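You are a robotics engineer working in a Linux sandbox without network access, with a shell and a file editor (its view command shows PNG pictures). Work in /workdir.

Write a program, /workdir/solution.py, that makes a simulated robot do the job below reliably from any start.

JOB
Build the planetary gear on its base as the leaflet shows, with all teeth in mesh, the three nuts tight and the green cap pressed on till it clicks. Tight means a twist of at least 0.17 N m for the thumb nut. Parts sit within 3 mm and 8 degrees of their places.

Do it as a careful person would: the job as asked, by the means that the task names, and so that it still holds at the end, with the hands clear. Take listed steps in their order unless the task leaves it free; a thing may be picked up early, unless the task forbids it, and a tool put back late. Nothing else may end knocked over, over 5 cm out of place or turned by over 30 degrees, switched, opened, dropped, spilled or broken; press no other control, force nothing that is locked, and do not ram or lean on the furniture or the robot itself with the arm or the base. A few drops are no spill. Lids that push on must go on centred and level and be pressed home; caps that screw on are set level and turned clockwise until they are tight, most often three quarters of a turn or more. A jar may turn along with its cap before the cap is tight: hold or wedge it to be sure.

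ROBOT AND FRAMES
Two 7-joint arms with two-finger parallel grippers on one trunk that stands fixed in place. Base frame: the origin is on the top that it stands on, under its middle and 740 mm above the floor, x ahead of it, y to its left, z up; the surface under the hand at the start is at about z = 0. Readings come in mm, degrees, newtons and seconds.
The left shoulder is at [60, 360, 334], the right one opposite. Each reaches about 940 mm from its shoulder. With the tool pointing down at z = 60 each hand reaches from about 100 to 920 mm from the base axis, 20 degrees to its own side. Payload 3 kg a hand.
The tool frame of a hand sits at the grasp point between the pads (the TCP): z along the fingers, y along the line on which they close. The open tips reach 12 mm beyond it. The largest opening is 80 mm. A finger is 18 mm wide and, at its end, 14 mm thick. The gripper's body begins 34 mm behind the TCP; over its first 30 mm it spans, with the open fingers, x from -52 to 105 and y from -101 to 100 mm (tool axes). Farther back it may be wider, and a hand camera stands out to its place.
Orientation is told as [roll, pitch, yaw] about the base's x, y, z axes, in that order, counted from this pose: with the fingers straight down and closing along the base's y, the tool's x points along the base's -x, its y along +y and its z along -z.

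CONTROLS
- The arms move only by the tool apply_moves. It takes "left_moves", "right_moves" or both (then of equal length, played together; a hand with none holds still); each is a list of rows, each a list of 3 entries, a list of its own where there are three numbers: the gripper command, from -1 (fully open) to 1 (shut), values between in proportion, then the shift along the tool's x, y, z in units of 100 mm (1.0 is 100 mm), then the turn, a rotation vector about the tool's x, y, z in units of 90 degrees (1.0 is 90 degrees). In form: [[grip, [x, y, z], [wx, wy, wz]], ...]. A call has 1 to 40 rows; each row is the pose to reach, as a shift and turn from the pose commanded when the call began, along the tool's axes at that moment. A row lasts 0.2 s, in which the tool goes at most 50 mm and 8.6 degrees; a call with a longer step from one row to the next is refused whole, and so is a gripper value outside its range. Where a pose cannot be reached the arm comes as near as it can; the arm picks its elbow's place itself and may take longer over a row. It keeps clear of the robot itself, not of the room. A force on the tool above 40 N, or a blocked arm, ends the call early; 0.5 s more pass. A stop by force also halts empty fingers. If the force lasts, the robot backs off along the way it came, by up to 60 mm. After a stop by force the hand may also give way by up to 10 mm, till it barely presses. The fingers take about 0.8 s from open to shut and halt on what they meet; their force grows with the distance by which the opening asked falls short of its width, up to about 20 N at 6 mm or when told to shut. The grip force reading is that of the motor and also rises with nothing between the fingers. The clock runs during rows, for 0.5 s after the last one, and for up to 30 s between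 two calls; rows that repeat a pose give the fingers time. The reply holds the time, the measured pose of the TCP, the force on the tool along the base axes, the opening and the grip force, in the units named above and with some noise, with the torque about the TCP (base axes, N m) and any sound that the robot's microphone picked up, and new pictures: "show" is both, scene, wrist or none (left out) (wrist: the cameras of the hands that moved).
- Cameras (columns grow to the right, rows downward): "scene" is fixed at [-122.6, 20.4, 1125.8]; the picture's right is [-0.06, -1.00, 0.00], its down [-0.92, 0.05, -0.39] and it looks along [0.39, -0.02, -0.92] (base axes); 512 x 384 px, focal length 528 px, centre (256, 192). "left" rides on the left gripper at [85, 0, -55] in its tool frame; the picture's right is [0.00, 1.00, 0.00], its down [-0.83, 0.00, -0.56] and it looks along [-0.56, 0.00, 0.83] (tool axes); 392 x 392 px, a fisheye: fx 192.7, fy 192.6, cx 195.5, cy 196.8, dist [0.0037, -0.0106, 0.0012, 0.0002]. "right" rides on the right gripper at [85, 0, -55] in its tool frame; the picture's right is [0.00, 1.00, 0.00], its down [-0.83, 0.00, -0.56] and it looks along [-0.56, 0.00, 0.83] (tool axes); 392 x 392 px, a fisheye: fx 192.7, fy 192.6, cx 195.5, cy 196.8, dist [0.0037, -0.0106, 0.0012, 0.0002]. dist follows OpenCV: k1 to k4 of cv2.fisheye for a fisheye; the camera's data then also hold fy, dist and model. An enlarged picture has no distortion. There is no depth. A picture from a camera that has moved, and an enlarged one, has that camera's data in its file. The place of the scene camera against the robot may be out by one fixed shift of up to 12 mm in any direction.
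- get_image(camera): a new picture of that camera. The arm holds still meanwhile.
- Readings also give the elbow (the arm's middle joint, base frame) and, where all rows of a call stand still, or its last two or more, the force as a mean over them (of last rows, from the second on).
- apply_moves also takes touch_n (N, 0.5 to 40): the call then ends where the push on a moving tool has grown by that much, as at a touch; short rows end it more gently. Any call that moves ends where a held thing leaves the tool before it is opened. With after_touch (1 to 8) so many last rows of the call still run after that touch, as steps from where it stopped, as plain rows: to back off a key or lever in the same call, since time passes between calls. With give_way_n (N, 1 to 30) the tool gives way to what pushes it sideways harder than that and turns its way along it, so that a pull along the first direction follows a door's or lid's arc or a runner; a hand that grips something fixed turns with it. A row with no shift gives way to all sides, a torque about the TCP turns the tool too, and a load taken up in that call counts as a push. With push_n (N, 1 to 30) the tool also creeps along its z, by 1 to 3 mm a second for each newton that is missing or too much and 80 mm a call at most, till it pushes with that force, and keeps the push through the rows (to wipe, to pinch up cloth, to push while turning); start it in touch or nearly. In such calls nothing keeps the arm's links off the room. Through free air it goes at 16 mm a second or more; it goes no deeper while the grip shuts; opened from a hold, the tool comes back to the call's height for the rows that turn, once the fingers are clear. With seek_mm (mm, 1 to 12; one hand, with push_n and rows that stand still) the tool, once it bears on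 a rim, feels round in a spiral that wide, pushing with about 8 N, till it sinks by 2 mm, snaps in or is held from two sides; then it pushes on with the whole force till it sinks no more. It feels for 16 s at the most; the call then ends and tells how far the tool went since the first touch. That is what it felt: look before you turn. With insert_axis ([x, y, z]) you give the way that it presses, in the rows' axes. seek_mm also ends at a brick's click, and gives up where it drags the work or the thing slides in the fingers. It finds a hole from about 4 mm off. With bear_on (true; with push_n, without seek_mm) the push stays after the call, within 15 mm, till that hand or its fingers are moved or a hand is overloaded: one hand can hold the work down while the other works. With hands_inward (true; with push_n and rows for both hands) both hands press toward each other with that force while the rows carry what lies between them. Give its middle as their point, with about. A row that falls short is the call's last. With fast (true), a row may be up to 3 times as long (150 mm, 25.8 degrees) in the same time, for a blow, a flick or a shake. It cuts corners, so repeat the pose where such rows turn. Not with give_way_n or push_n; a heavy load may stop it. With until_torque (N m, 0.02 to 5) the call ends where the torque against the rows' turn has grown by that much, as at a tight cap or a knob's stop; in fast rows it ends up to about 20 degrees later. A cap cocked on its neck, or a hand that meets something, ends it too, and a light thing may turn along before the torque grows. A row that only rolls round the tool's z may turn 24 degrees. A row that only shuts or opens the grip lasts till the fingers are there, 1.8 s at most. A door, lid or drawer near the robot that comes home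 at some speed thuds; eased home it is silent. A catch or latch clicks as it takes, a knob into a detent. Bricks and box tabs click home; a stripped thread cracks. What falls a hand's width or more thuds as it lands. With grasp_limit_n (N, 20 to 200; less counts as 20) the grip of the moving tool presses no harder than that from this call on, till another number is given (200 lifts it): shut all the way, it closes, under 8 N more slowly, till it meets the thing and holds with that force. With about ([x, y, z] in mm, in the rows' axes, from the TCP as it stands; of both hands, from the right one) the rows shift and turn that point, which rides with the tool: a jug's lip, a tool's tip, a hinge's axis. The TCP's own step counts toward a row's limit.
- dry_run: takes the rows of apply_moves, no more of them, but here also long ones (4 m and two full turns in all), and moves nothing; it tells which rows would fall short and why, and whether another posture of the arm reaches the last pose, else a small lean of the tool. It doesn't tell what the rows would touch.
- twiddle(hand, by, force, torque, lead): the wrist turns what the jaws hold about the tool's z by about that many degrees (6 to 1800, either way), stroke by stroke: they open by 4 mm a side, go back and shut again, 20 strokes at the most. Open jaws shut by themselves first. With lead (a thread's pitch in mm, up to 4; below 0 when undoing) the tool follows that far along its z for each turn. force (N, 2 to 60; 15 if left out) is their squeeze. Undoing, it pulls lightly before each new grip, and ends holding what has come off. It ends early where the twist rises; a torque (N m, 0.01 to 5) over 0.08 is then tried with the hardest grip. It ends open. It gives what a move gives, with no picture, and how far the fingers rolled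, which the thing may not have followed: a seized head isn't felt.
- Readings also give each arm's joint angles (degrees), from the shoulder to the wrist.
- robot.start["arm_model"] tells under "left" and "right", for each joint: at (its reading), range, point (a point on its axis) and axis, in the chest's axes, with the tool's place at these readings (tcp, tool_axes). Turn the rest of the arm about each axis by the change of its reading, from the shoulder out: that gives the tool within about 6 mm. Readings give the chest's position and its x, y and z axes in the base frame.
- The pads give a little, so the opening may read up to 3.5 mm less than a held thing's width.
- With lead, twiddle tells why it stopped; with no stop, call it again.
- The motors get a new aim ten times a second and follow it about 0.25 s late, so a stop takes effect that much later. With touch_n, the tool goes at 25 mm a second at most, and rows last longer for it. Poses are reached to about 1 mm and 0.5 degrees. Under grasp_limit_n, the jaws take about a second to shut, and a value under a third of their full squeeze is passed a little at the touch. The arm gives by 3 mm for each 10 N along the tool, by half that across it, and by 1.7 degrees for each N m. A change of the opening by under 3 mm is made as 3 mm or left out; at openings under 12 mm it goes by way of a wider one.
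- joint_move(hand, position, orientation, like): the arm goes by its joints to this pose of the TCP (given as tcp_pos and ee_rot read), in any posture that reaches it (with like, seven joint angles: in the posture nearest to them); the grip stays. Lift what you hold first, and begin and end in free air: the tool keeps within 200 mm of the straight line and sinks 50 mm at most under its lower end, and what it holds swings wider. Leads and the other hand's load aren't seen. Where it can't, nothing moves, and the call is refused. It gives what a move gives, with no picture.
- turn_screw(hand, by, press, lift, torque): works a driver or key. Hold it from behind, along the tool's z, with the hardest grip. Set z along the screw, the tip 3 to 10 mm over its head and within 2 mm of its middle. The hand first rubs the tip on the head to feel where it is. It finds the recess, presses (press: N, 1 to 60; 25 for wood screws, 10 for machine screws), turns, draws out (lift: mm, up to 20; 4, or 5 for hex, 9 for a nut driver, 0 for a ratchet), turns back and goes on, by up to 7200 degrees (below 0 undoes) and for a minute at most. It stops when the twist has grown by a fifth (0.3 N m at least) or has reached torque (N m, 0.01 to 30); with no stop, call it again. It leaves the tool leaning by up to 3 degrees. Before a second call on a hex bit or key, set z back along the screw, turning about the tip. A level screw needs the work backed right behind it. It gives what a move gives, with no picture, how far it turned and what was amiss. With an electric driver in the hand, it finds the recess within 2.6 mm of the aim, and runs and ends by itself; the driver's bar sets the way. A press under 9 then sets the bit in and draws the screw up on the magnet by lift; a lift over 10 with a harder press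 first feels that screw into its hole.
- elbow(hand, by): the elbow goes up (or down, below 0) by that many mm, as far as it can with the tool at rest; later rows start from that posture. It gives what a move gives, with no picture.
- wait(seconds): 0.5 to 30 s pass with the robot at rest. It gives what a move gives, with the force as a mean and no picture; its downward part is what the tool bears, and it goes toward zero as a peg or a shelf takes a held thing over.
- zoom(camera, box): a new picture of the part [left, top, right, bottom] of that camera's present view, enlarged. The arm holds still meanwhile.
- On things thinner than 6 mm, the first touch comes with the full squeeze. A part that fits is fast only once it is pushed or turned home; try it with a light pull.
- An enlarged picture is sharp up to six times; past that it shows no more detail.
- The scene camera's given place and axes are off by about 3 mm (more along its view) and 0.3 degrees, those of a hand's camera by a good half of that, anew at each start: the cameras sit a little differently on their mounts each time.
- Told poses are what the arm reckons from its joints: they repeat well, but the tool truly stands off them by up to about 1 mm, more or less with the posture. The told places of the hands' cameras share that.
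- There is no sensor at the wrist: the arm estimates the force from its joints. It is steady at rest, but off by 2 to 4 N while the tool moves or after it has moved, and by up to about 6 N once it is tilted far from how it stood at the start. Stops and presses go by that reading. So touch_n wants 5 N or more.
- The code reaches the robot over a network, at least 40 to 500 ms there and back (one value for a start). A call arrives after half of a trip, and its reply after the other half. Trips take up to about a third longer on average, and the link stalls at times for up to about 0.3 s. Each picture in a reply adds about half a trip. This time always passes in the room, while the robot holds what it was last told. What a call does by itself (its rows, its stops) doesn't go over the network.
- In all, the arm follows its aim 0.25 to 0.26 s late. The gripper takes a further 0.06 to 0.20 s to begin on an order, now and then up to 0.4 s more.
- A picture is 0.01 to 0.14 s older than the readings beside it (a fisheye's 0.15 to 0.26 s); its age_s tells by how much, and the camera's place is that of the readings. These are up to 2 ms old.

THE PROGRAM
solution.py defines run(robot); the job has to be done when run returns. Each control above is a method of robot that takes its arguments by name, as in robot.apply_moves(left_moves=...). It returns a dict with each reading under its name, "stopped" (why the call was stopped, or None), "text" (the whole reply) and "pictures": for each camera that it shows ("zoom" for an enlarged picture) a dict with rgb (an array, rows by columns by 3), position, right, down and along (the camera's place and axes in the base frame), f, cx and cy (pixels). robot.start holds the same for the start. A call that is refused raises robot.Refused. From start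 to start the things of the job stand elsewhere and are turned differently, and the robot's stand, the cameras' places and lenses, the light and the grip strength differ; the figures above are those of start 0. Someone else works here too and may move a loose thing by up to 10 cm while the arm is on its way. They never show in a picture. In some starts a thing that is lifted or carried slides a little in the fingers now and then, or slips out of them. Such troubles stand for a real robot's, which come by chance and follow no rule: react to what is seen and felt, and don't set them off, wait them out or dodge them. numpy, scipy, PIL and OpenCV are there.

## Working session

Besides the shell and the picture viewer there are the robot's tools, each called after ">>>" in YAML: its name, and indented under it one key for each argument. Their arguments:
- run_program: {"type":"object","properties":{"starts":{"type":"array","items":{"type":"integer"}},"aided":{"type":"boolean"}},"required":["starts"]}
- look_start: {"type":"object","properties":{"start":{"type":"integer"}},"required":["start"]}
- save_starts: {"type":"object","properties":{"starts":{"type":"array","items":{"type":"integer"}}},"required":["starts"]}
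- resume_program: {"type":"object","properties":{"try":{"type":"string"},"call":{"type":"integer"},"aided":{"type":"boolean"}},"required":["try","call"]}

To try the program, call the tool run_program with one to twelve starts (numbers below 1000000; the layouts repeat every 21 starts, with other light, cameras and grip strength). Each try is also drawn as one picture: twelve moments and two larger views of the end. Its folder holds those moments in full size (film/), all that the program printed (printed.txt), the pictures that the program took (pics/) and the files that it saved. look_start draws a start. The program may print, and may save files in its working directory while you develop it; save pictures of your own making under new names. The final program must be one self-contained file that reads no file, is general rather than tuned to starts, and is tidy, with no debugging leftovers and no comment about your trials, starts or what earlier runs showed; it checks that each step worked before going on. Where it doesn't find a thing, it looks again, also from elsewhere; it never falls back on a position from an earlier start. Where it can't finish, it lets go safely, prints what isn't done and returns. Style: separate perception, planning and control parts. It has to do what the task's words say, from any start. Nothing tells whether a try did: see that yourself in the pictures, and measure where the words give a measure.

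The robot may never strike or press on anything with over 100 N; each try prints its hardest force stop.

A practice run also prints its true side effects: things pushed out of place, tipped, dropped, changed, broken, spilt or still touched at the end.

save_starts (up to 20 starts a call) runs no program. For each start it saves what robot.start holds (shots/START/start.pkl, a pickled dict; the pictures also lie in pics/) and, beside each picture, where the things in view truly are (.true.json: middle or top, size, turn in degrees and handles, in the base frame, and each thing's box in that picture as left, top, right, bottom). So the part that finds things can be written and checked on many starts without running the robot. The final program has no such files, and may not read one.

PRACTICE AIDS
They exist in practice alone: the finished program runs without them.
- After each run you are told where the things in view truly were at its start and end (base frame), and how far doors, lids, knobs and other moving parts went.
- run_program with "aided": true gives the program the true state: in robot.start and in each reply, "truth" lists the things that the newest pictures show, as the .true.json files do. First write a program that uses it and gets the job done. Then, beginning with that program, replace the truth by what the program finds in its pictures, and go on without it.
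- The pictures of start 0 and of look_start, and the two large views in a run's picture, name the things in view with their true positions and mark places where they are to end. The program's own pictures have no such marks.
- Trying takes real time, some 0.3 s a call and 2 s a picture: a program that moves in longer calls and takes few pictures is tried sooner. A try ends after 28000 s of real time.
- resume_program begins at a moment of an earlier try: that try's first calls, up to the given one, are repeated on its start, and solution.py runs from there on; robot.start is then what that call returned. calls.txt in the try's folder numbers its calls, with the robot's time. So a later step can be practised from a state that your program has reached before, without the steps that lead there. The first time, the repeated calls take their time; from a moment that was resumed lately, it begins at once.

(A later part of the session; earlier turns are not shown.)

```bash
cd /workdir/dev; cat p3_find.py; cat p2_view.py
```

```text
# =============================================================================
# Perception: finding things on the table
# =============================================================================

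PAINT = {    # hue from, hue to, least saturation, relative to the grey of the table
    "ring": (195, 250, 0.22), "bridge": (10, 30, 0.55), "planet": (31, 58, 0.42), "sun": (-18, 11, 0.42),
    "cap": (95, 175, 0.28), "nut": (33, 58, 0.4), "bush": (12, 34, 0.3)}
SEARCH_ORDER = ("ring", "bridge", "wheel", "planet", "sun", "cap", "nut", "bush", "carrier")
LEAST_SCORE = {"planet": 0.78, "carrier": 0.3}
TABLE_HALF_WIDTH = 595.0


def level_grid(span, step):
    return grid(step, [span, 0, 0], [0, span, 0])


class Colours:
    """A picture's hue, saturation and value, relative to the grey of those pixels that are marked as plain."""

    def __init__(self, rgb, plain):
        smooth = cv2.GaussianBlur(rgb.astype(np.float32), (0, 0), 0.8)
        grey = np.median(smooth[plain], axis=0) + 1e-3
        self.hue, self.saturation, self.value = cv2.split(cv2.cvtColor(smooth / grey, cv2.COLOR_RGB2HSV))

    def painted(self, kind):
        """Where the picture has the kind's colour; the wheel and the leaflet are white."""
        if kind not in PAINT:
            return (self.value > 1.35) & (self.saturation < 0.25)
        first, last, least = PAINT[kind]
        return ((self.hue - first) % 360 < last - first) & (self.saturation > least) & (self.value > 0.4)


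class Overhead(View):
    """A hand camera's picture, redrawn as if the camera looked straight down at the table."""

    CELL = 2.0

    def __init__(self, view, blockers):
        eye = view.pose.p
        reach = 1.35 * eye[2]
        xs = np.arange(max(60, eye[0] - reach), min(700, eye[0] + reach), self.CELL)
        ys = np.arange(eye[1] - reach, eye[1] + reach, self.CELL)
        self.floor = np.stack(np.broadcast_arrays(xs[:, None], ys, 0.0), -1)
        pixels = view.project(self.floor).astype(np.float32)
        picture = {"rgb": cv2.remap(view.rgb, pixels[..., 0], pixels[..., 1], cv2.INTER_CUBIC),
                   "f": eye[2] / self.CELL, "cx": (eye[1] - ys[0]) / self.CELL + 0.5,
                   "cy": (eye[0] - xs[0]) / self.CELL + 0.5}
        super().__init__(picture, Pose([[0, 1, 0], [1, 0, 0], [0, 0, -1]], eye))
        self.valid = view.shows(pixels)
        self.slant = np.linalg.norm(self.floor - eye, axis=-1) / eye[2]
        for body in blockers + view.blockers:
            self.leave_out(body)
        self.painted = Colours(self.rgb, self.valid & (self.slant < 1.12)).painted

    def leave_out(self, body, margin=3):
        """Marks what a known body covers, and margin (cells) around it, as not to be searched."""
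        hidden = body.hides(self.floor.reshape(-1, 3), self.pose.p).reshape(self.valid.shape)
        self.valid &= cv2.dilate(hidden.astype(np.uint8), np.ones((2 * margin + 1,) * 2, np.uint8)) == 0

    def by_colour(self, kind):
        """The patch of the kind's colour that is most like its footprint: (score, part)."""
        shape = SHAPES[kind]
        span = np.arange(-math.ceil(shape.radius / self.CELL) - 5, math.ceil(shape.radius / self.CELL) + 6)
        xy = np.stack(np.meshgrid(span, span), -1) * self.CELL * (1 - shape.height / self.pose.p[2])
        share = np.mean([shape.covers(xy @ about_z(angle)[:2, :2]) for angle in range(0, 120, 7)], axis=0)
        painted = self.painted(kind).astype(np.float32)
        match = (cv2.filter2D(painted * self.valid, -1, share / (share ** 2).sum())
                 - cv2.filter2D(painted, -1, (share == 0) / (share == 0).sum())) / self.slant ** 0.5
        cell = np.unravel_index(match.argmax(), match.shape)
        middle = self.floor[cell] + (self.pose.p - self.floor[cell]) * 0.7 * shape.height / self.pose.p[2]
        return float(match[cell]), Part(kind, Pose.upright(middle * [1, 1, 0]))

    def by_outline(self, kind, turns):
        """The place where the kind's edges fall best on the picture's: (score, part)."""
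        places = self.floor[::2, ::2][(self.valid & (self.slant < 1.45))[::2, ::2]]
        if not len(places):
            return 0.0, None
        part = Part(kind, Pose.upright(places[np.linalg.norm(places - self.pose.p, axis=1).argmin()]))
        search(self, [part], [], places - part.pose.p, turns, 2.5, points=160, everywhere=True)
        return self.settle(part, 4.0, turns_about(UPRIGHT, 6, 2)), part

    def settle(self, part, span, turns):
        return search(self, [part], [], level_grid(span, 1.0), turns, 0.0, everywhere=True)


def find_base(overheads):
    score, base = max((top.by_outline("base", turns_about(UPRIGHT, 12, 3)) for top in overheads),
                      key=lambda found: found[0])
    return Part("base", base.pose.raised(BASE_FEET)) if score > 0.3 else None


def find_leaflet(overheads):
    """The leaflet's white board: bright just inside its foot and sides, and not just outside."""
    foot = [(0, y, 0) for y in range(-200, 201, 20)]
    sides = [(x, y, 0) for x in range(10, 130, 15) for y in (-211, 211)]
    inward = np.array([(6, 0, 0)] * len(foot) + [(0, -6 * np.sign(y), 0) for _, y, _ in sides])
    border = np.array(foot + sides)
    places = np.array(list(itertools.product(np.arange(400, 640, 4.0), np.arange(-360, 360, 5.0), [0.0])))
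    best = (0.0, None)
    for yaw in np.arange(-15, 15.1, 1.5):
        pose = Pose.upright(np.zeros(3), yaw) @ LEAFLET_LEAN
        scores = np.zeros(len(places))
        for top, sign in itertools.product(overheads, (1, -1)):
            pixels = top.project(places[:, None] + pose.apply(border + sign * inward))
            scores += sign * sample(np.pad((top.painted("leaflet") & top.valid)[1:-1, 1:-1], 1), pixels).mean(1)
        if scores.max() > best[0]:
            best = (scores.max(), Body(LEAFLET, pose.shifted(places[scores.argmax()])))
    return best[1] if best[0] > 0.3 else None


def find_parts(overheads, base, known, wanted, strictness=1.0):
    """Up to wanted[kind] parts of each kind that lie around the base, other than the known bodies."""
    parts, overheads = [], [copy.copy(top) for top in overheads]
    for top in overheads:
        top.valid = top.valid & (np.abs(top.floor[..., 1] - base.pose.p[1]) < TABLE_HALF_WIDTH)
        for body in known:
            top.leave_out(body, 4)
    for kind in SEARCH_ORDER:
        turns = turns_about(UPRIGHT, PERIOD.get(kind, 0) / 2, 5)
        if kind == "carrier":
            for top in overheads:
                top.leave_out(base, 1)
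        for _ in range(wanted[kind]):
            sightings = [(*(top.by_outline(kind, turns[::2]) if kind == "carrier" else top.by_colour(kind)), top)
                         for top in overheads]
            score, part, top = max(sightings, key=lambda found: found[0])
            if score < strictness * LEAST_SCORE.get(kind, 0.45):
                break
            if kind != "carrier":
                top.settle(part, 10.0 if kind == "bridge" else 4.0, turns)
                if base.shape.covers(base.pose.inverse().apply(part.pose.p)[:2]):
                    part.pose = part.pose.shifted((top.pose.p - part.pose.p) * (BASE_FEET + PLATE_TOP) / top.pose.p[2])
            parts.append(part)
            for top in overheads:
                top.leave_out(part)
    return parts


# =============================================================================
# Perception: close looks
# =============================================================================

SUN_HEXAGON = Shape(SHAPES["sun"].prisms[-1:], 0.8)


def tell_hexagon(view, sun, others):
    """A sun's teeth repeat twice as often as the flats of its hexagon: picks the turn that fits those."""
    top = Body(SUN_HEXAGON, sun.pose)
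    search(view, [top], others, level_grid(0.3, 0.3), [np.eye(3), rotation(30 * sun.pose.R[:, 2])], 0.0)
    sun.pose = Pose(top.pose.R, sun.pose.p)


def tell_facets(view, wheel):
    """Turns the wheel's model so that one of the 18 faint ridges on its rim lies on its x axis."""
    angles = np.radians(np.arange(0, 360, 2.0))
    outward = np.c_[np.cos(angles), np.sin(angles), 0 * angles] @ wheel.pose.R.T
    rim = wheel.pose.raised(wheel.shape.height - 0.5).p + wheel.shape.radius * outward
    pixels, normals = view.trace(rim, np.cross(UPRIGHT, outward))
    gain = ((view.project(rim + outward) - pixels) * normals).sum(1)
    offsets, strength = edge_offsets(view, pixels, normals, 0.6 * view.scale(wheel.pose.p))
    usable = (((view.pose.p - rim) * outward).sum(1) < 0) & (strength > view.faint)
    wave = (np.clip(offsets / gain, -0.4, 0.4) * np.exp(18j * angles))[usable].sum()
    wheel.pose = wheel.pose.turned(np.angle(wave, deg=True) / 18)


def locate_loose(view, part, others):
    """Fits a part that lies flat, near where it is thought to be. Returns its support, 0 to 1."""
    turns = {"planet": (15, 3), "sun": (15, 3), "carrier": (15, 3), "ring": (8, 1), "bridge": (8, 1)}
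    search(view, [part], others, level_grid(12.0, 1.0), turns_about(UPRIGHT, *turns.get(part.kind, (0, 1))), 0.6)
    turn = 3.0 if part.kind in turns else 0.0
    height = part.pose.p[2]
    support = refine([view], [Freedom([part], [2, 2, 0.5, 0.1, 0.1, turn], part.pose)], others)[part]
    part.pose = Pose.upright([*part.pose.p[:2], height], part.pose.yaw)
    if part.kind == "sun":
        tell_hexagon(view, part, others)
    if part.kind == "wheel":
        tell_facets(view, part)
    return support


def locate_gear(view, base, built, others, doubt=2.5):
    """Fits the base with what is built on it; doubt (mm) tells how far off it may be. Returns the supports."""
    bodies = [base] + list(built)
    search(view, bodies, others, level_grid(doubt, 0.7), turns_about(UPRIGHT, 2.0 * (doubt > 4), 1.0), 0.4)
    whole = Freedom(bodies, [1.5, 1.5, 0.2, 0.06, 0.06, 0.6], base.pose.raised(40))
    each = [Freedom([part], play_of(part.kind), part.pose) for part in built]
    return refine([view], [whole] + each, others)


def play_of(kind):
    """How far a part in the gear may have shifted and turned since it was last seen."""
    turn = {"ring": 0.2, "bridge": 0.2, "carrier": 1.0, "planet": 2.0, "sun": 2.0}.get(kind, 0.0)
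    return [0.3, 0.3, 0.1, 0.1, 0.1, turn]


def height_of_nut(view, nut, bridge):
    """How far the nut, which is on one of the posts, stands above the bridge."""
    seats = [bridge.pose.apply(polar(POST_CIRCLE, angle) + bridge.shape.height * UPRIGHT) for angle in (0, 120, 240)]
    seat = min(seats, key=lambda seat: norm(seat - nut.pose.p))
    nut.pose = Pose.upright(seat)
    search(view, [nut], [], grid(0.3, 9 * UPRIGHT, 1.5 * view.pose.R[:, 0]), [np.eye(3)], 0.3)
    return nut.pose.p[2] - seat[2]


def locate_held(view, part, tool):
    """Fits the part in the fingers. Returns its support, and whether it has slid or swung in them."""
    expected = part.pose
    twist = {"planet": 9, "sun": 3, "carrier": 4, "ring": 3, "bridge": 2}.get(part.kind, 0)
    twists = turns_about(UPRIGHT, twist, max(twist / 3, 0.1))
    sag = 1.0 if part.shape.radius > 40 else 0.15
    along, across, down = tool.R.T

    search(view, [part], [], grid(0.5, 1.5 * down, 0.5 * across), twists, 0.3)
    firm = refine([view], [Freedom([part], [0.4, 0.3, 0.7, sag, sag, twist], tool)])[part]
    still, part.pose = part.pose, expected
    swings = [swing @ turn for swing in turns_about(across, 18, 3) for turn in twists[::3]]
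    search(view, [part], [], grid(1.0, 10 * along, 8 * down, 1.0 * across), swings, 0.6)
    free = refine([view], [Freedom([part], [3.0, 0.5, 3.0, 1.5, 3.0, twist], tool)])[part]

    far = part.pose.apart(expected)[0] > 3.0 or part.pose.tilt - still.tilt > 2.5
    if free > firm + (0.04 if far else 0.12):
        return free, True
    part.pose = still
    return firm, False


# =============================================================================
# Perception: parts that have fallen
# =============================================================================

STEEPEST = {"bush": 90, "carrier": 50, "ring": 40, "bridge": 40}    # others may lie on their heads


class Ground:
    """The height of the upright bodies around a place; thin pins and posts are left out."""

    CELL = 1.5

    def __init__(self, bodies, centre, reach):
        span = np.arange(-reach, reach, self.CELL)
        places = np.stack([*np.meshgrid(span + centre[0], span + centre[1]), np.zeros((len(span),) * 2)], -1)
        heights = np.zeros(places.shape[:2], np.float32)
        for body in bodies:
            for prism in body.shape.prisms if body.pose.tilt < 1.0 else ():
                covered = prism.covers(body.pose.inverse().apply(places)[..., :2])
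                heights[covered] = np.maximum(heights[covered], body.pose.p[2] + prism.z1)
        self.corner, self.heights = places[0, 0, :2], cv2.erode(heights, np.ones((5, 5), np.uint8))

    def rest(self, points, places):
        """For each place, the shift that takes the points there and lets them lie on the ground."""
        under = sample(self.heights, (places[:, None, :2] + points[:, :2] - self.corner) / self.CELL)
        return np.c_[places[:, :2], (under - points[:, 2]).max(1)]

    def gap(self, body):
        return -self.rest(body.pose.apply(body.shape.rims[0]), np.zeros((1, 3)))[0, 2]


def attitudes(kind, step):
    """Rotations, about step degrees apart, that cover the ways in which a part of the kind may lie."""
    period = {"planet": 30, "sun": 30, "wheel": 1}.get(kind, PERIOD.get(kind, 1))
    for tilt in np.arange(0, STEEPEST.get(kind, 180) + 1, step):
        headings = np.linspace(0, 360, max(1, round(360 * math.sin(math.radians(tilt)) / step)), endpoint=False)
        for heading, yaw in itertools.product(headings, np.arange(0, period, step)):
            yield rotation(polar(tilt, heading)) @ about_z(yaw)


class Clues:
    """The edges and the paint in a picture that may be a fallen part's; what the other bodies explain counts less."""

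    def __init__(self, view, part, others, slack):
        self.view, scale = view, view.scale(part.middle)
        explained = np.zeros((view.BINS, *view.valid.shape), np.float32)
        lookalikes = np.zeros(view.valid.shape, np.float32)
        for body in others:
            points, tangents = visible_edges(view, body, others)
            pixels, normals = view.trace(body.pose.apply(points), tangents @ body.pose.R.T)
            columns, rows = np.clip(np.round(pixels), 0, len(lookalikes) - 1).astype(int).T
            for turn in (-1, 0, 1):
                explained[(view.bins(normals) + turn) % view.BINS, rows, columns] = 1
            if {part.kind, getattr(body, "kind", "")} <= {"planet", "nut"} and len(pixels):
                cv2.fillConvexPoly(lookalikes, cv2.convexHull(np.c_[columns, rows].astype(np.int32)), 1)
        self.edges = view.edge_maps(slack * scale, [1 - 0.7 * widened(layer, 1.3 * scale) for layer in explained])
        dullness = view.rgb.min(-1) / (view.rgb.max(-1) + 1.0)
        painted = Colours(view.rgb, dullness >= np.percentile(dullness, 75)).painted(part.kind)
        self.paint = (painted if part.kind in PAINT else view.valid) * (1 - 0.5 * lookalikes)

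    def scores(self, body, shifts):
        """How well the body would fit after each of the shifts."""
        view = self.view
        points, tangents = (thinned(rows, 100) for rows in visible_edges(view, body, everywhere=True))
        directions = view.bins(view.trace(body.pose.apply(points), tangents @ body.pose.R.T)[1])
        pixels = view.project(shifts[:, None] + body.pose.apply(np.vstack([points, body.shape.core])))
        on_edges = sample(self.edges, pixels[:, :len(points)], directions).sum(1) / max(len(points), 40)
        return on_edges * (0.5 + sample(self.paint, pixels[:, len(points):]).mean(1))

    def colour(self, part):
        return sample(self.paint, self.view.project(part.pose.apply(part.shape.core))).mean()


def resting_poses(clues, part, ground, places):
    """For each attitude, the likeliest pose at which the part rests with its middle over one of the places."""
    rims = thinned(part.shape.rims[0], 100)
    for attitude in attitudes(part.kind, 15 if part.shape.radius < 30 else 10):
        lying = Pose(attitude, -attitude @ (part.shape.height / 2 * UPRIGHT))
        shifts = ground.rest(lying.apply(rims), places)
        body = Body(part.shape, lying.shifted(shifts.mean(0)))
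        scores = sum(picture.scores(body, shifts - shifts.mean(0)) for picture in clues)
        yield scores.max(), lying.shifted(shifts[scores.argmax()])


def locate_fallen(views, part, others, span):
    """Fits a part that may lie anyhow, on anything, within span of where it is thought to be. Returns its support."""
    ground = Ground(others, part.middle, span + part.shape.radius + 30)
    step = 1.2 + math.sqrt(span * part.shape.radius) / 25
    places = part.middle + np.array([shift for shift in level_grid(span, step) if norm(shift) <= span])
    clues = [Clues(view, part, others, step / 2 + part.shape.radius / 30) for view in views]
    fits = []
    for _, part.pose in sorted(resting_poses(clues, part, ground, places), key=lambda found: -found[0])[:24]:
        free = Freedom([part], [3, 3, 2, 8, 8, 8], Pose.upright(part.middle))
        support = refine(views, [free], others, (3.0, 2.5, 2.0, 1.6, 1.2, 0.9, 0.7, 0.5, 0.5))[part]
        support *= min(1.0, 0.45 + max(picture.colour(part) for picture in clues))
        shown = sum(len(visible_edges(view, part, others)[0]) for view in views)
        unlikely = np.interp(ground.gap(part), [-8.0, -1.5, 1.0, 6.0], [0.45, 0.0, 0.0, 0.15])
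        fits.append(((support - 0.35 - unlikely) * shown ** 0.5, support, part.pose))
    _, support, part.pose = max(fits, key=lambda fit: fit[0])
    if part.pose.tilt < min(8.0, 120 / part.shape.radius):
        part.pose = Pose.upright(part.middle - part.shape.height / 2 * UPRIGHT, part.pose.yaw)
        if abs(ground.gap(part)) < 2.5:
            part.pose = part.pose.raised(-ground.gap(part))
    if part.kind == "sun":
        tell_hexagon(views[0], part, others)
    twins = [other for other in others if getattr(other, "kind", "") == part.kind]
    return 0.0 if any(norm(twin.middle - part.middle) < 8 for twin in twins) else support


# =============================================================================
# Perception: pictures and model fitting
# =============================================================================

def sample(image, pixels, *layers):
    """The image at the pixels; of a stack of images, the given layers."""
    rows, columns = (np.clip((pixels[..., 1 - axis] + 0.5).astype(int), 0, image.shape[axis - 2] - 1) for axis in (0, 1))
    return image[(*layers, rows, columns)]


def widened(image, radius):
    return cv2.dilate(image, cv2.getStructuringElement(cv2.MORPH_ELLIPSE, (2 * round(radius) + 1,) * 2))


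class View:
    """A picture with its camera: pose (columns: right, down, along), lens, and the bodies right in front of it."""

    BINS = 12
    FISHEYE_RIM = 1.05
    OPPONENTS = np.array([[0.33, 0.33, 0.33], [0.7, -0.7, 0.0], [0.35, 0.35, -0.7]], np.float32)

    def __init__(self, picture, pose, blockers=()):
        self.rgb, self.pose, self.blockers = picture["rgb"], pose, list(blockers)
        self.focal = np.array([picture["f"], picture.get("fy", picture["f"])])
        self.centre = np.array([picture["cx"], picture["cy"]]) - 0.5
        self.distortion = picture["dist"] if picture.get("model") == "fisheye" else None
        self.valid = np.ones(self.rgb.shape[:2], bool)
        if self.distortion is not None:
            rows, columns = np.indices(self.valid.shape)
            self.valid = np.hypot(columns - self.centre[0], rows - self.centre[1]) < self.FISHEYE_RIM * self.focal[0]

    def project(self, points):
        local = (np.asarray(points, float) - self.pose.p) @ self.pose.R
        if self.distortion is None:
            return self.centre + self.focal * local[..., :2] / np.maximum(local[..., 2:], 1e-3)
        radius = np.maximum(np.linalg.norm(local[..., :2], axis=-1, keepdims=True), 1e-9)
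        angle = np.arctan2(radius, local[..., 2:])
        bent = angle * (1 + sum(k * angle ** (2 * n + 2) for n, k in enumerate(self.distortion)))
        return self.centre + self.focal * local[..., :2] * bent / radius

    def shows(self, pixels, margin=3):
        size = np.array(self.rgb.shape[1::-1])
        return ((pixels >= margin) & (pixels <= size - 1 - margin)).all(-1) & sample(self.valid, pixels)

    def scale(self, point):
        """Pixels per mm around a point."""
        pixels = self.project(point + np.vstack([np.zeros(3), np.eye(3)]))
        return norm(pixels[1:] - pixels[0]) / math.sqrt(2)

    @cached_property
    def gradients(self):
        image = cv2.GaussianBlur(np.sqrt(self.rgb.astype(np.float32) + 25) @ self.OPPONENTS.T, (0, 0), 0.9)
        return [cv2.Scharr(image, cv2.CV_32F, *order, scale=25 / 32) for order in ((1, 0), (0, 1))]

    @cached_property
    def faint(self):
        """Edge strength that just stands out from the picture's grain."""
        gx, gy = self.gradients
        strength = np.sqrt((gx ** 2 + gy ** 2).sum(-1))
        return 1.0 + 2.5 * float(np.percentile(strength[self.valid], 30))

    def edge_maps(self, slack, weights=None):
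        """For each direction, how surely such an edge lies within slack pixels (0 to 1)."""
        gx, gy = self.gradients
        total = (gx ** 2 + gy ** 2).sum(-1) + 1e-6
        maps = []
        for angle, weight in zip(np.arange(self.BINS) * np.pi / self.BINS, weights or [1] * self.BINS):
            across = ((gx * math.cos(angle) + gy * math.sin(angle)) ** 2).sum(-1)
            strength = np.sqrt(across) * (across / total) ** 3
            sure = weight * strength / (strength + 2 * self.faint)
            if slack > 0.7:
                sure = (sure + widened(sure, slack)) / 2
            maps.append(np.pad((sure * self.valid)[1:-1, 1:-1], 1))
        return np.array(maps)

    def edge_strength(self, pixels, normals):
        """Strength of the picture's edges across the normals, at pixels (rows) x (columns) x 2."""
        grid = pixels.astype(np.float32)
        gx, gy = (cv2.remap(g, grid[..., 0], grid[..., 1], cv2.INTER_CUBIC) for g in self.gradients)
        across = ((gx * normals[:, None, :1] + gy * normals[:, None, 1:]) ** 2).sum(-1)
        return np.sqrt(across) * across / ((gx ** 2 + gy ** 2).sum(-1) + 1e-6)

    def bins(self, normals):
        """Which of the edge maps holds edges with these normals."""
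        return np.round(np.arctan2(normals[:, 1], normals[:, 0]) / np.pi * self.BINS).astype(int) % self.BINS

    def trace(self, points, tangents):
        """Pixels of edge points, and the edges' normals in the picture."""
        pixels = self.project(points)
        along = self.project(points + 0.1 * tangents) - pixels
        return pixels, along[:, ::-1] * [1, -1] / np.maximum(np.linalg.norm(along, axis=1), 1e-9)[:, None]


def visible_edges(view, body, others=(), everywhere=False):
    """Points and tangents, in the body's frame, of the edges that the view shows (or would, were it wider)."""
    eye = view.pose.p
    points, tangents, probes = body.shape.edges(body.pose.inverse().apply(eye))
    probes = body.pose.apply(probes)
    rays = (probes - eye) / np.linalg.norm(probes - eye, axis=1)[:, None]
    seen = np.abs((rays * (tangents @ body.pose.R.T)).sum(1)) < 0.993
    if not everywhere:
        seen &= view.shows(view.project(probes))
    for blocker in [body, *view.blockers] + [other for other in others if other is not body]:
        seen[seen] = ~blocker.hides(probes[seen], eye)
    return points[seen], tangents[seen]


def edge_offsets(view, pixels, normals, reach):
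    """For each pixel, the offset along its normal to the likeliest edge, and that edge's strength."""
    offsets = np.arange(-math.ceil(2 * reach) - 1, math.ceil(2 * reach) + 2) / 2
    strength = view.edge_strength(pixels[:, None] + normals[:, None] * offsets[:, None], normals)
    before, middle, after = strength[:, :-2], strength[:, 1:-1], strength[:, 2:]
    merit = np.sqrt(middle) * ((middle >= before) & (middle > after)) * np.exp(-(offsets[1:-1] / reach) ** 2)
    best = np.arange(len(pixels)), merit.argmax(1)
    fraction = (before - after)[best] / np.minimum(2 * (before - 2 * middle + after)[best], -1e-6)
    return offsets[1:-1][best[1]] + np.clip(fraction, -0.5, 0.5) / 2, middle[best] * (merit[best] > 0)


def search(view, bodies, others, shifts, turns, slack, points=500, everywhere=False):
    """Moves the bodies together by that turn (about the first one) and shift at which their edges
    fall best on the picture's. slack (mm) is how far an edge may be off. Returns the score, 0 to 1."""
    starts = [body.pose for body in bodies]
    centre = starts[0].p
    maps = view.edge_maps(slack * view.scale(centre))
    best = (0.0, starts)
    for turn in turns:
        poses = [Pose(turn @ start.R, centre + turn @ (start.p - centre)) for start in starts]
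        for body, pose in zip(bodies, poses):
            body.pose = pose
        edges = [visible_edges(view, body, list(bodies) + list(others), everywhere) for body in bodies]
        spots = np.vstack([pose.apply(p) for pose, (p, _) in zip(poses, edges)])
        tangents = np.vstack([t @ pose.R.T for pose, (_, t) in zip(poses, edges)])
        if len(spots) < 12:
            continue
        every = slice(None, None, 1 + len(spots) // points)
        pixels, normals = view.trace(spots[every], tangents[every])
        slopes = np.stack([view.project(spots[every] + step) - pixels for step in np.eye(3)], 1)
        scores = sum(sample(maps[direction], pixel + shifts @ slope)
                     for direction, pixel, slope in zip(view.bins(normals), pixels, slopes)) / len(pixels)
        if scores.max() > best[0]:
            best = (float(scores.max()), [pose.shifted(shifts[scores.argmax()]) for pose in poses])
    for body, pose in zip(bodies, best[1]):
        body.pose = pose
    return best[0]


def grid(step, *spans):
    """Shifts on a grid; each span is a vector, covered in both directions."""
    axes = [np.outer(np.linspace(-1, 1, 2 * math.ceil(norm(span) / step) + 1), span) for span in spans]
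    return np.array([sum(parts) for parts in itertools.product(*axes)])


def turns_about(axis, span, step):
    return [rotation(np.asarray(axis) * angle) for angle in np.arange(-span, span + step / 2, step)]


class Freedom:
    """A small motion that some bodies may have made together, away from where they are expected.
    spread: standard deviations of the shifts along and the turns about the frame's axes."""

    def __init__(self, bodies, spread, frame):
        self.bodies, self.frame = bodies, frame
        self.spread = np.maximum(np.array(spread, float), 1e-3)
        self.amount = np.zeros(6)

    def slopes(self, points):
        """Motion of the points for each unit of the six amounts."""
        axes = self.frame.R.T[:, None]
        return np.concatenate([np.broadcast_to(axes, (3, len(points), 3)),
                               np.cross(axes, points - self.frame.p) * np.pi / 180])

    def advance(self, step):
        self.amount += step
        motion = self.frame @ Pose(rotation(step[3:]), step[:3]) @ self.frame.inverse()
        for body in self.bodies:
            body.pose = motion @ body.pose
        self.frame = self.frame.shifted(self.frame.R @ step[:3])


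def refine(views, freedoms, others=(), reaches=(1.6, 1.2, 0.9, 0.7, 0.5, 0.5, 0.5)):
    """Fits the bodies of the freedoms to the pictures' edges, looking within reaches (mm) of them.
    Returns, for each body, the share of its visible edges that the pictures bear out."""
    bodies = list({id(body): body for freedom in freedoms for body in freedom.bodies}.values())
    prior = np.concatenate([freedom.spread ** -2 for freedom in freedoms])
    for stage, reach in enumerate(reaches):
        if stage % 3 == 0:
            edges = [(view, body, *visible_edges(view, body, bodies + list(others))) for view in views for body in bodies]
        matrix = np.diag(prior)
        pull = -prior * np.concatenate([freedom.amount for freedom in freedoms])
        borne_out = {body: [] for body in bodies}
        for view, body, points, tangents in edges:
            if len(points) < 8:
                continue
            points = body.pose.apply(points)
            pixels, normals = view.trace(points, tangents @ body.pose.R.T)
            scale = view.scale(points.mean(0))
            window = max(reach * scale, 1.0 + reach)
            offsets, strength = edge_offsets(view, pixels, normals, window)
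            noise = max(0.3, 0.1 * scale) * math.sqrt(max(1.0, len(points) / 80))
            weights = (np.clip(strength / view.faint - 0.5, 0, 3) / 3
                       / (1 + (offsets / (0.6 * window)) ** 2) ** 2 / noise ** 2)
            gain = np.stack([((view.project(points + 0.1 * step) - pixels) * normals).sum(1) * 10
                             for step in np.eye(3)], 1)
            slopes = np.concatenate([(freedom.slopes(points) * gain).sum(-1) * (body in freedom.bodies)
                                     for freedom in freedoms])
            matrix += slopes * weights @ slopes.T
            pull += slopes @ (weights * offsets)
            borne_out[body] += list((strength > view.faint) & (np.abs(offsets) < max(0.9, 0.4 * scale)))
        for freedom, step in zip(freedoms, np.linalg.solve(matrix, pull).reshape(-1, 6)):
            freedom.advance(step)
    return {body: float(np.mean(shown or [0.0])) for body, shown in borne_out.items()}
```

```bash
cd /workdir/dev; cat p4_plan.py; cat /tmp/t_wh.py; cat x_drops.py
```

```text
# =============================================================================
# Planning: the gear
# =============================================================================

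class Slot:
    """A part's place in the gear, in the base's frame.
    entry: height above its seat at which the part first meets others; on: the slots that centre it;
    meshes: (slot, ratio) pairs that tell how far it must turn when those are turned; ring: a planet's ring."""

    def __init__(self, name, kind, height, entry, yaw=0.0, offset=(0, 0, 0), on=(), meshes=(), ring=None):
        self.name, self.kind, self.entry, self.on, self.meshes, self.ring = name, kind, entry, on, meshes, ring
        self.pose = Pose.upright(offset, yaw).raised(height)


def leaflet_steps():
    """The leaflet's steps; each is a list of slots that may be filled in any order."""
    steps, sun = [[Slot("bush", "bush", PLATE_TOP, 14.0)]], None
    for stage, level in ((1, PLATE_TOP), (2, PLATE_TOP + STAGE_HEIGHT)):
        below = [sun] if sun else []
        carrier = Slot(f"carrier {stage}", "carrier", level + 9, 5.0, 60, on=below, meshes=[(s, 1) for s in below])
        ring = Slot(f"ring {stage}", "ring", level, POST_TOP - level)
        planets = [Slot(f"planet {stage}{letter}", "planet", level + 14.5, 16.5, angle + 15, polar(PIN_CIRCLE, angle),
                        on=[carrier], ring=ring) for letter, angle in zip("abc", (60, 180, 300))]
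        sun = Slot(f"sun {stage}", "sun", level + 14, TOOTH_HEIGHT, on=[carrier],
                   meshes=[(carrier, 2)] + [(planet, -1 / 3) for planet in planets])
        steps += [[carrier], [ring], planets, [sun]]
    bridge = Slot("bridge", "bridge", 62.0, POST_TOP - 62.0)
    nuts = [Slot(f"nut {letter}", "nut", 77.0, POST_TOP - 77.0, offset=polar(POST_CIRCLE, angle))
            for letter, angle in zip("abc", (0, 120, 240))]
    wheel = Slot("wheel", "wheel", 71.0, 6.0, 30, on=[sun, bridge], meshes=[(sun, 1)])
    return steps + [[bridge], nuts, [wheel], [Slot("cap", "cap", 93.7, 5.3, on=[wheel])]]


class Table:
    """What is known of the things on the table."""

    BACKLASH = {"sun": 2.0}
    ON_POSTS = ("bush", "ring", "bridge")

    def __init__(self, shoulders):
        self.columns = [Body(COLUMN, Pose.upright(p * [1, 1, 0])) for p in [*shoulders, np.zeros(3)]]
        self.base = self.leaflet = None
        self.loose, self.built = [], {}

    def things(self, but=None):
        """All that the hands must keep off."""
        known = [self.base, self.leaflet, *self.loose, *self.built.values()]
        return [body for body in known if body is not None and body is not but]

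    def near(self, place, but=None):
        """The things that may hide, or bear, a part at that place."""
        return [body for body in self.things(but) if body is not self.leaflet
                and norm((body.pose.p - place)[:2]) < 170 + body.shape.radius]

    def missing(self):
        """How many parts of each kind are neither built in nor known to lie about."""
        known = [part.kind for part in [*self.loose, *self.built.values()]]
        return {kind: count - known.count(kind) for kind, count in COUNT.items()}

    def turn_of(self, slot):
        """How far the slot's part is turned from where the leaflet has it."""
        return wrap(self.built[slot].pose.yaw - self.base.pose.yaw - slot.pose.yaw, PERIOD.get(slot.kind, 1e-9))

    def goal(self, slot):
        """Where the slot's part must go, given how the parts that it sits on and meshes with really lie."""
        pose = self.base.pose @ slot.pose
        position = np.mean([self.built[on].pose.p + about_z(self.turn_of(on)) @ (pose.p - (self.base.pose @ on.pose).p)
                            for on in slot.on] or [pose.p], axis=0)
        turn = sum(ratio * self.turn_of(other) for other, ratio in slot.meshes)
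        backlash = self.BACKLASH.get(slot.kind, 0.0)
        return Pose.upright(position, pose.yaw + turn - np.clip(turn, -backlash, backlash))

    def meshed(self, slot, slack):
        """Where a planet meshes with its ring, with that much slack, as nearly as its carrier can be drawn there."""
        ring = Pose.upright(self.built[slot.ring].pose.p, self.base.pose.yaw + self.turn_of(slot.ring))
        pin, floats = self.goal(slot).p - ring.p, bool(slot.on[0].on)
        radius, play = norm(pin[:2]), 4.0 if floats else 0.7
        place = polar(np.clip(PIN_CIRCLE - slack, radius - play, radius + play), bearing(slot.pose.p))
        return ring @ Pose.upright(place, slot.pose.yaw).raised(pin[2])

    def axis(self):
        """A point on the axis that the rings give the gear."""
        return np.mean([part.pose.p for part in self.built.values() if part.kind == "ring"] or [self.base.pose.p], axis=0)

    def level(self, stand=None):
        """Sets the gear upright, with its parts at their known heights. With stand, it is put there
        for a new look, and the parts that the base's posts hold are drawn toward their places."""
        fitted = self.base.pose
        self.base.pose = stand or Pose.upright([*fitted.apply([0, 0, 40])[:2], fitted.p[2]], fitted.yaw)
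        for slot, part in self.built.items():
            local = fitted.inverse() @ part.pose
            offset = (local.p - slot.pose.p) * [1, 1, 0] * (0.5 if stand and slot.kind in self.ON_POSTS else 1.0)
            part.pose = self.base.pose @ Pose.upright(slot.pose.p + offset, local.yaw)


# =============================================================================
# Planning: grips and routes
# =============================================================================

ROUND_GRIPS = {    # width, height of the finger tips above the part's foot
    "bush": (28.0, 2.2), "planet": (18.0, 12.3), "sun": (24.0, 12.0), "nut": (24.5, 5.0), "wheel": (51.8, 17.5),
    "cap": (21.6, 7.5)}
RIMS = {    # width, and height of its middle, of a round part's widest section
    "bush": (28.0, 4.5), "planet": (40.5, 5.0), "sun": (40.5, 5.0), "nut": (24.5, 8.6), "wheel": (51.8, 22.0),
    "cap": (21.6, 10.3)}
WIDE_ROOM, NARROW_ROOM = 15.0, 7.0    # how much wider than a part the fingers open
LEAST_LEAN, MOST_LEAN = -24, 57       # near the table; the camera rises as the hand leans


class Grip:
    """The tool's pose in a part's frame, and the width of what the fingers hold.
    tips: their height above place; by_corner: leaning pads hold the part near their lowest corner."""

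    def __init__(self, place, yaw, width, tips, lean=0.0, by_corner=False):
        turn = about_z(yaw) @ rotation([0, lean, 0]) @ DOWN
        aside = 9.0 * np.clip(lean / 40, -1, 1) * by_corner
        rise = (9.0 - abs(aside)) * math.sin(math.radians(abs(lean))) * by_corner
        self.pose = Pose(turn, place + (tips + rise) * UPRIGHT - turn @ [-aside, 0, TIP])
        self.width, self.lean = width, lean

    def opening(self, room):
        return min(80.0, self.width + room)


def building_grips(kind):
    """Grips by which a part can be put into the gear."""
    if kind == "carrier":    # across two of its pins
        return [Grip(polar(PIN_CIRCLE / 2, a), a + flip, 70.4, 11.0) for a in (60, 180, 300) for flip in (0, 180)]
    if kind == "ring":       # by its wall, between the lugs
        return [Grip(polar(59.2, a), a + flip, 13.5, 15.0 - lean / 6, lean)
                for a in range(5, 360, 10) if 20 < a % 120 < 100 for flip in (90, 270) for lean in (0, 10, 20, 30)]
    if kind == "bridge":     # across an arm, near the middle
        return [Grip(polar(34.0, a), a + flip, 16.1, 9.0) for a in (0, 120, 240) for flip in (0, 180)]
    if kind == "sun":        # by two flats of its hexagon
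        return [Grip(np.zeros(3), a, 15.0, 20.8) for a in range(30, 360, 60)]
    return [Grip(np.zeros(3), a, *ROUND_GRIPS[kind]) for a in range(0, 360, 10)]


def spare_grips(kind):
    """Grips for a part that lies too near the arm's foot, or the gear, for the others."""
    if kind == "carrier":    # by one pin
        return [Grip(polar(PIN_CIRCLE, a), yaw, 8.0, 9.0, lean)
                for a in (0, 120, 240) for yaw in range(0, 360, 15) for lean in (-15, 0, 15, 30)]
    if kind == "bridge":     # by a lug
        return [Grip(polar(POST_CIRCLE, a), a + flip, 19.0, 4.0, lean, by_corner=True)
                for a in (0, 120, 240) for flip in (0, 180) for lean in (-15, 0, 15, 30)]
    return [Grip(np.zeros(3), yaw, *ROUND_GRIPS[kind], lean, by_corner=True) for yaw in range(0, 360, 10)
            for lean in (LEAST_LEAN, -12, 12, 20, 28, 36, 44, 51, MOST_LEAN) if kind in ROUND_GRIPS]


def righting_grips(part):
    """Grips across a round part that lies on its side or head, such that a change of lean turns it upward."""
    if part.kind not in RIMS:
        return []
    width, height = RIMS[part.kind]
    heading = bearing(part.pose.R[:, 2])
    yaws = range(0, 360, 15) if part.pose.tilt > 168 else (heading, heading + 180)
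    grips = [Grip(part.pose.apply(height * UPRIGHT), yaw, width, -depth, lean, by_corner=True)
             for yaw in yaws for lean in (LEAST_LEAN, -12, 0, 15, 30) for depth in (5.0, 3.0)]
    for grip in grips:
        grip.pose = part.pose.inverse() @ grip.pose
    return grips


def righting_lean(in_tool):
    """The hand's lean at which a part that it holds would be upright."""
    axis = DOWN @ in_tool.R[:, 2]
    return wrap(-math.degrees(math.atan2(axis[0], axis[2])) - 16) + 16


def spread(points, margin):
    """The points, shifted by margin to each side."""
    return np.vstack([points + polar(margin, angle) for angle in range(0, 360, 45)])


def surface_of(bodies):
    return np.vstack([body.surface for body in bodies] + [np.zeros((0, 3))])


def load_box(part, tool):
    local = tool.inverse().apply(part.surface)
    return np.r_[local[:, 0].min(), local[:, 0].max(), local[:, 1].min(), local[:, 1].max(), local[:, 2].max()]


def lowest(tool, boxes):
    return tool.apply(np.vstack([boxes[:, [i, j, 4]] for i in (0, 1) for j in (2, 3)]))[:, 2].min()


def clearance(tool, boxes, points, upward=1.0):
    """Least gap from the hand's boxes to the points and the table; gaps along the tool count upward times."""
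    local = (points - tool.p) @ tool.R
    x, y, z = local[(np.abs(local[:, :2]).max(1, initial=0) < 190) & (local[:, 2] < boxes[:, 4].max() + 30)].T[..., None]
    gaps = np.max([boxes[:, 0] - x, x - boxes[:, 1], boxes[:, 2] - y, y - boxes[:, 3], upward * (z - boxes[:, 4])], 0)
    return float(gaps.min(initial=upward * lowest(tool, boxes)))


class Reach:
    """Where an arm works well, in polar terms around its shoulder."""

    def __init__(self, shoulder):
        self.shoulder, self.sign = shoulder * [1, 1, 0], np.sign(shoulder[1])

    def split(self, tool):
        """Distance and bearing from the shoulder, height, the wrist's turn, and the tool's lean (3 numbers)."""
        offset, upright = tool.p - self.shoulder, Pose(tool.R @ DOWN, tool.p)
        wrist = wrap(upright.yaw - bearing(offset) + 45 * self.sign) - 45 * self.sign
        lean = Rotation.from_matrix(about_z(-upright.yaw) @ upright.R).as_rotvec(degrees=True)
        return np.r_[norm(offset[:2]), bearing(offset), offset[2], wrist, lean]

    def join(self, terms):
        distance, heading, height, wrist = terms[:4]
        return Pose(about_z(heading + wrist) @ rotation(terms[4:]) @ DOWN,
                    self.shoulder + polar(distance, heading) + height * UPRIGHT)

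    def strain(self, tool):
        """How awkward the pose is for the arm; infinite where it is out of reach."""
        distance, heading, _, wrist = self.split(tool)[:4]
        outward, sideways, up = about_z(-heading) @ -tool.R[:, 2]
        inward, aside = math.degrees(math.atan2(outward, up)), math.degrees(math.asin(sideways))
        spare = inward - np.interp(distance, [110, 140, 180, 230, 275, 330, 500], [56, 48, 30, 15, 0, -18, -45])
        stretch = distance + 250 * outward
        off_trunk = np.interp(distance, [520, 680], [78, 68]) + self.sign * heading
        roll = -self.sign * wrist
        if up < 0.45 or spare < 0 or stretch > 740 or off_trunk < 0 or abs(aside) > 30 or not -100 < roll < 185:
            return math.inf
        return (max(0.0, 18 - spare) / 5 + max(0.0, stretch - 520) / 50 + max(0.0, 15 - off_trunk) / 5
                + ((roll - 15) / 110) ** 2 + math.hypot(inward, 1.5 * aside) / 8)

    def likes(self, place):
        """Whether the place lies well within the arm's reach."""
        offset = place - self.shoulder
        return 310 < norm(offset[:2]) < 560 and self.sign * bearing(offset) > -65

    def between(self, start, goal, step, turn):
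        """Terms of poses from start to goal, round the shoulder, about step (mm) and turn (degrees) apart."""
        first, last = self.split(start), self.split(goal)
        count = max(start.apart(goal)[0] / step, max(abs(last - first)[3], start.apart(goal)[1]) / turn)
        return np.linspace(first, last, 2 + int(count))

    def raised_clear(self, terms, boxes, points):
        """The terms, raised to a gentle arch on which the boxes keep clear of the points."""
        heights = []
        for row in terms:
            tool = self.join(row)
            tool = tool.raised(max(0.0, 30 - lowest(tool, boxes)))
            while clearance(tool, boxes, points) < 12 and tool.p[2] < 330:
                tool = tool.raised(4.0)
            heights.append(tool.p[2])
        steps = np.abs(np.subtract.outer(np.arange(len(terms)), np.arange(len(terms))))
        heights = (heights - 22.0 * np.maximum(steps - 1, 0)).max(1)
        arch = np.minimum(np.maximum.accumulate(heights), np.maximum.accumulate(heights[::-1])[::-1])
        return np.c_[terms[:, :2], arch, terms[:, 3:]]

    def route(self, start, goal, boxes, points, loaded):
        """Legs from start to goal: up, round the shoulder, and down. A load goes the lowest of a few ways."""
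        terms, bows = self.between(start, goal, 20, 8), [0.0]
        if loaded:
            terms[1:-1, 2], bows = terms[:, 2].min(), np.array([0.0, -0.12, 0.12, -0.25]) * start.apart(goal)[0]
        ways = []
        for bow in bows:
            bowed = terms[:, 0] + bow * np.sin(np.linspace(0, np.pi, len(terms)))
            distances = np.clip(bowed, np.minimum(terms[:, 0], 340), np.maximum(terms[:, 0], 540))
            way = self.raised_clear(np.c_[distances, terms[:, 1:]], boxes, points)
            ways.append((way[:, 2].mean() + abs(bow) / 50, [self.join(row) for row in way]))
        across = min(ways, key=lambda way: way[0])[1]
        return [[across[0]], across[1:], [goal]]


class Plan:
    """Take part with grip, by the arm on side, and put it at goal: into slot, or else down on the table."""

    def __init__(self, cost, side, part, grip, goal, slot=None):
        self.cost, self.side, self.part, self.grip, self.goal, self.slot = cost, side, part, grip, goal, slot
        self.grasp, self.release = part.pose @ grip.pose, goal @ grip.pose


class Planner:
    """Finds ways to fill slots, the easiest first."""

    def __init__(self, table, reaches):
        self.table, self.reaches = table, reaches

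    def effort(self, side, tool, opening, points):
        """Cost of having the hand there: the arm's strain, and more the tighter the room is."""
        strain = self.reaches[side].strain(tool)
        if strain == math.inf:
            return strain
        room = clearance(tool, hand_boxes(opening), points, upward=4.0)
        return strain + 25 / min(room, 20) if room >= 3.0 else math.inf

    def obstacles(self, around, but=None):
        points = surface_of(self.table.things(but) + self.table.columns)
        return points[np.linalg.norm(points[:, :2] - around[:2], axis=1) < 350]

    def approach(self, side, part, grip, points):
        """(cost, opening) of coming down around the part; in a tight place the fingers open less."""
        for extra, room in ((0.0, WIDE_ROOM), (4.0, NARROW_ROOM)):
            cost = extra + self.effort(side, part.pose @ grip.pose, grip.opening(room), points)
            if cost < math.inf:
                break
        return cost, grip.opening(room)

    def opening_for(self, plan):
        return self.approach(plan.side, plan.part, plan.grip, self.obstacles(plan.part.pose.p, but=plan.part))[1]

    def pickups(self, side, part, grips, instead=None):
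        """The (cost, grip) of those grips by which the part can be taken, the easiest first."""
        points = self.obstacles(part.pose.p, but=instead or part)
        found = [(self.approach(side, part, grip, points)[0], grip) for grip in grips]
        return sorted((pickup for pickup in found if pickup[0] < math.inf), key=lambda pickup: pickup[0])

    def seatings(self, side, slots, grips, but):
        """For each grip, the (cost, goal, slot) at which the hand can let go of the part."""
        points = self.obstacles(self.table.base.pose.p, but)
        known, found = {}, {grip: [] for grip in grips}
        for slot in slots:
            goal = self.table.goal(slot)
            for turn, grip in itertools.product(range(0, 360, PERIOD.get(slot.kind, 10)), grips):
                turned = goal.turned(turn)
                tool = turned @ grip.pose
                key = (slot, *np.round(np.r_[tool.p, 50 * tool.R[:, 0]], 1))
                if key not in known:
                    known[key] = self.effort(side, tool, grip.opening(NARROW_ROOM), points)
                if known[key] < math.inf:
                    found[grip].append((known[key], turned, slot))
        return found

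    def direct(self, slots, parts, sides):
        """Plans that take one of the parts straight to one of the slots."""
        grips, plans = building_grips(slots[0].kind), []
        for side in sides:
            seatings = self.seatings(side, slots, grips, but=parts[0])
            for part in parts:
                for cost, grip in self.pickups(side, part, grips):
                    options = [(more + abs(wrap(goal.yaw - part.pose.yaw)) / 200, goal, slot)
                               for more, goal, slot in seatings[grip]]
                    for more, goal, slot in sorted(options, key=lambda option: option[0])[:3]:
                        plans.append(Plan(cost + more, side, part, grip, goal, slot))
        return sorted(plans, key=lambda plan: plan.cost)

    def viewpoints(self, side, mount, place):
        """(cost, pose) of the tool's poses from which a camera on that mount looks down at the place, the best first."""
        reach, found = self.reaches[side], []
        points, things = self.obstacles(place), self.table.near(place)
        probes = spread(place + 12 * UPRIGHT, 15)
        distance, heading = reach.split(Pose(DOWN, place))[:2]
        for back, wrist in itertools.product((0, 50, 100), range(-150, 151, 15)):
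            tool = reach.join([np.clip(distance - back, 320, 620), heading, 160 + back / 2, wrist, 0, 0, 0])
            eye = (tool @ mount).p
            if reach.strain(tool) < math.inf and clearance(tool, hand_boxes(80), points) > 15:
                hidden = np.mean(np.any([body.hides(probes, eye) for body in things] + [probes[:, 2] < 0], axis=0))
                found.append((reach.strain(tool) + 5 * hidden + back / 25 + norm((eye - place)[:2]) / 60, tool))
        return sorted(found, key=lambda viewpoint: viewpoint[0])

    def free_spots(self, part):
        """Places on the table with room for the part and the fingers around it, the nearest first."""
        middle = self.table.base.pose.p[1]
        spots = np.array(list(itertools.product(np.arange(200, 580, 20.0), middle + np.arange(-520, 521, 20.0), [0.0])))
        points = surface_of(self.table.things(but=part) + self.table.columns)[::5, :2]
        room = part.shape.radius + 28
        spots = [spot for spot in spots if np.linalg.norm(points - spot[:2], axis=1).min() > room]
        return sorted(spots, key=lambda spot: norm(spot - part.pose.p))

    def relays(self, slots, parts, sides):
        """Plans that set a part down where an arm can take it to one of the slots."""
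        grips, plans = building_grips(slots[0].kind), []
        usable = {side: [grip for grip, seats in self.seatings(side, slots, grips, parts[0]).items() if seats]
                  for side in self.reaches}
        for part, side in itertools.product(parts, sides):
            shoulder = self.reaches[side].shoulder
            pickups = self.pickups(side, part, grips + spare_grips(part.kind))[:12]
            spots = [spot for spot in self.free_spots(part) if pickups and 310 < norm(spot - shoulder) < 640
                     and any(usable[taker] and 320 < norm(spot - reach.shoulder) < 620
                             for taker, reach in self.reaches.items())]
            enough = len(plans) + 20
            for spot in spots[:60]:
                swing = bearing(spot - shoulder) - bearing(part.pose.p - shoulder)
                moved = Part(part.kind, Pose.upright(spot, part.pose.yaw + swing))
                onward = [cost for taker in self.reaches for cost, _ in self.pickups(taker, moved, usable[taker], part)]
                if onward:
                    down = {grip: cost for cost, grip in self.pickups(side, moved, [g for _, g in pickups], part)}
                    plans += [Plan(cost + (down[grip] + min(onward)) / 3, side, part, grip, moved.pose)
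                              for cost, grip in pickups if grip in down]
                if len(plans) >= enough:
                    break
        return sorted(plans, key=lambda plan: plan.cost)

    def layings(self, side, part, in_tool, opening, spots):
        """(cost, pose) of the ways to put a held part down on one of the spots, as nearly upright as the hand can."""
        reach, found = self.reaches[side], []
        leans = {np.clip(righting_lean(in_tool), LEAST_LEAN, most) for most in (MOST_LEAN, 45, 30)}
        for spot in [spot for spot in spots if reach.likes(spot)][:100:5]:
            points, heading = self.obstacles(spot, but=part), bearing(spot - reach.shoulder)
            for lean, wrist in itertools.product(leans, range(-90, 91, 30)):
                turn = about_z(heading + wrist) @ rotation([0, lean, 0]) @ DOWN @ in_tool.R
                lying = part.shape.surface @ turn.T
                pose = Pose(turn, spot - [*lying.mean(0)[:2], lying[:, 2].min()])
                cost = self.effort(side, pose @ in_tool.inverse(), opening, points)
                if cost < math.inf:
                    found.append((cost + pose.tilt / 2 + norm(spot - part.pose.p) / 100, pose))
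        return sorted(found, key=lambda laying: laying[0])

    def rightings(self, slots, parts, sides):
        """Plans that turn a fallen part as far toward upright as one grip can."""
        def left_over(grip):
            lean = righting_lean(grip.pose.inverse())
            return abs(lean - np.clip(lean, LEAST_LEAN, MOST_LEAN))

        plans = []
        for part, side in itertools.product([part for part in parts if not part.upright], sides):
            spots = self.free_spots(part)
            pickups = self.pickups(side, part, righting_grips(part))
            for cost, grip in sorted(pickups, key=lambda pickup: pickup[0] + left_over(pickup[1]) / 2)[:6]:
                layings = self.layings(side, part, grip.pose.inverse(), grip.opening(NARROW_ROOM), spots)
                plans += [Plan(cost + more, side, part, grip, pose) for more, pose in layings[:3]]
        return sorted(plans, key=lambda plan: plan.cost)
exec(open('/workdir/dev/env.py').read())
T,P,names,steps=load_state('/workdir/runs/019_start108/S0075.pkl')
ims=[]
for n in (58,59,62,66,69,72,75,648,649):
    d=pickle.load(open(f'/workdir/runs/019_start108/L{n:04d}_survey.pkl','rb'))
    pic={k:v for k,v in d['pic'].items() if v is not None}
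    v=View(pic,Pose(*d['pose']),[finger_body(Pose(*d['fingers'][0]),d['fingers'][1])])
    top=Overhead(v,T.columns)
    top.valid&=np.abs(top.floor[...,1]-T.base.pose.p[1])<TABLE_HALF_WIDTH
    top.leave_out(T.leaflet,4)
    s,p=top.by_colour('wheel'); print(n,round(s,2),p.pose.p)
    if n in(58,69,75,648):
        im=top.rgb.copy(); im[top.painted('wheel')]=(255,0,255); im[~top.valid]//=2; ims+= [top.rgb,im]
sheet([cv2.resize(i,None,fx=1.6,fy=1.6) for i in ims],2)

# practice: lets parts fall on purpose, so that the recovery is exercised
_D = {}
@_wrap(Job, '__init__')
def _(f, self, robot):
    f(self, robot)
    seed = int(abs(robot.start['left_tcp_pos'][0] * 10 + robot.start['right_tcp_pos'][1] * 1000 + robot.start['pictures']['left']['position'][1] * 77))
    _D['rng'] = np.random.default_rng(seed); _D['rate'] = 0.0 if _D['rng'].random() < 0.25 else 0.22; _D['robot'] = robot
    _log('DROP RATE', _D['rate'])
@_wrap(Job, 'grasp')
def _(f, self, arm, plan):
    stray = plan.part.astray
    f(self, arm, plan)
    _D['drop'] = not stray and _D['rng'].random() < _D['rate'] * (1.6 if plan.part.kind in ('nut', 'cap', 'wheel', 'sun') else 0.7 if plan.part.kind == 'planet' else 1)
@_wrap(Job, 'go')
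def _(f, self, arm, goal):
    if not (self.held and _D.pop('drop', False)): return f(self, arm, goal)
    _, part, grip, in_tool = self.held; part.pose = arm.aim @ in_tool; origin = part.pose.p
    boxes = np.vstack([hand_boxes(arm.opening), load_box(part, arm.aim)])
    poses, start = [], arm.aim
    for leg in arm.reach.route(arm.aim, goal, boxes, surface_of(self.table.things(but=part)), True):
        poses += paced([start] + leg, 44.0, 7.8); start = leg[-1]
    k = int(_D['rng'].integers(2, max(3, len(poses) - 3))); poses = (poses + [start] * 3)[:min(k + 3, 40)]
    while arm.aim.apart(poses[-1])[1] > 160: poses = poses[:-1]
    k = min(k, len(poses) - 2)
    rows = arm.rows(poses)
    for row in rows[arm.side + '_moves'][k:]: row[0] = 1 - grip.opening(15) / 40
    arm.grip = 1 - grip.opening(15) / 40
    arm.read(_D['robot'].apply_moves(**rows)); arm.aim = arm.tool; self.parked.discard(arm.side)
    arm.travel([[arm.aim.raised(40)]]); arm.lately = poses[k]
    _log('DROP', part.kind, 'from', origin, 'released at', (poses[k] @ in_tool).p, 'speed', np.round((poses[k + 1].p - poses[k].p) * 5))
    raise Trouble('dropped for practice')
```

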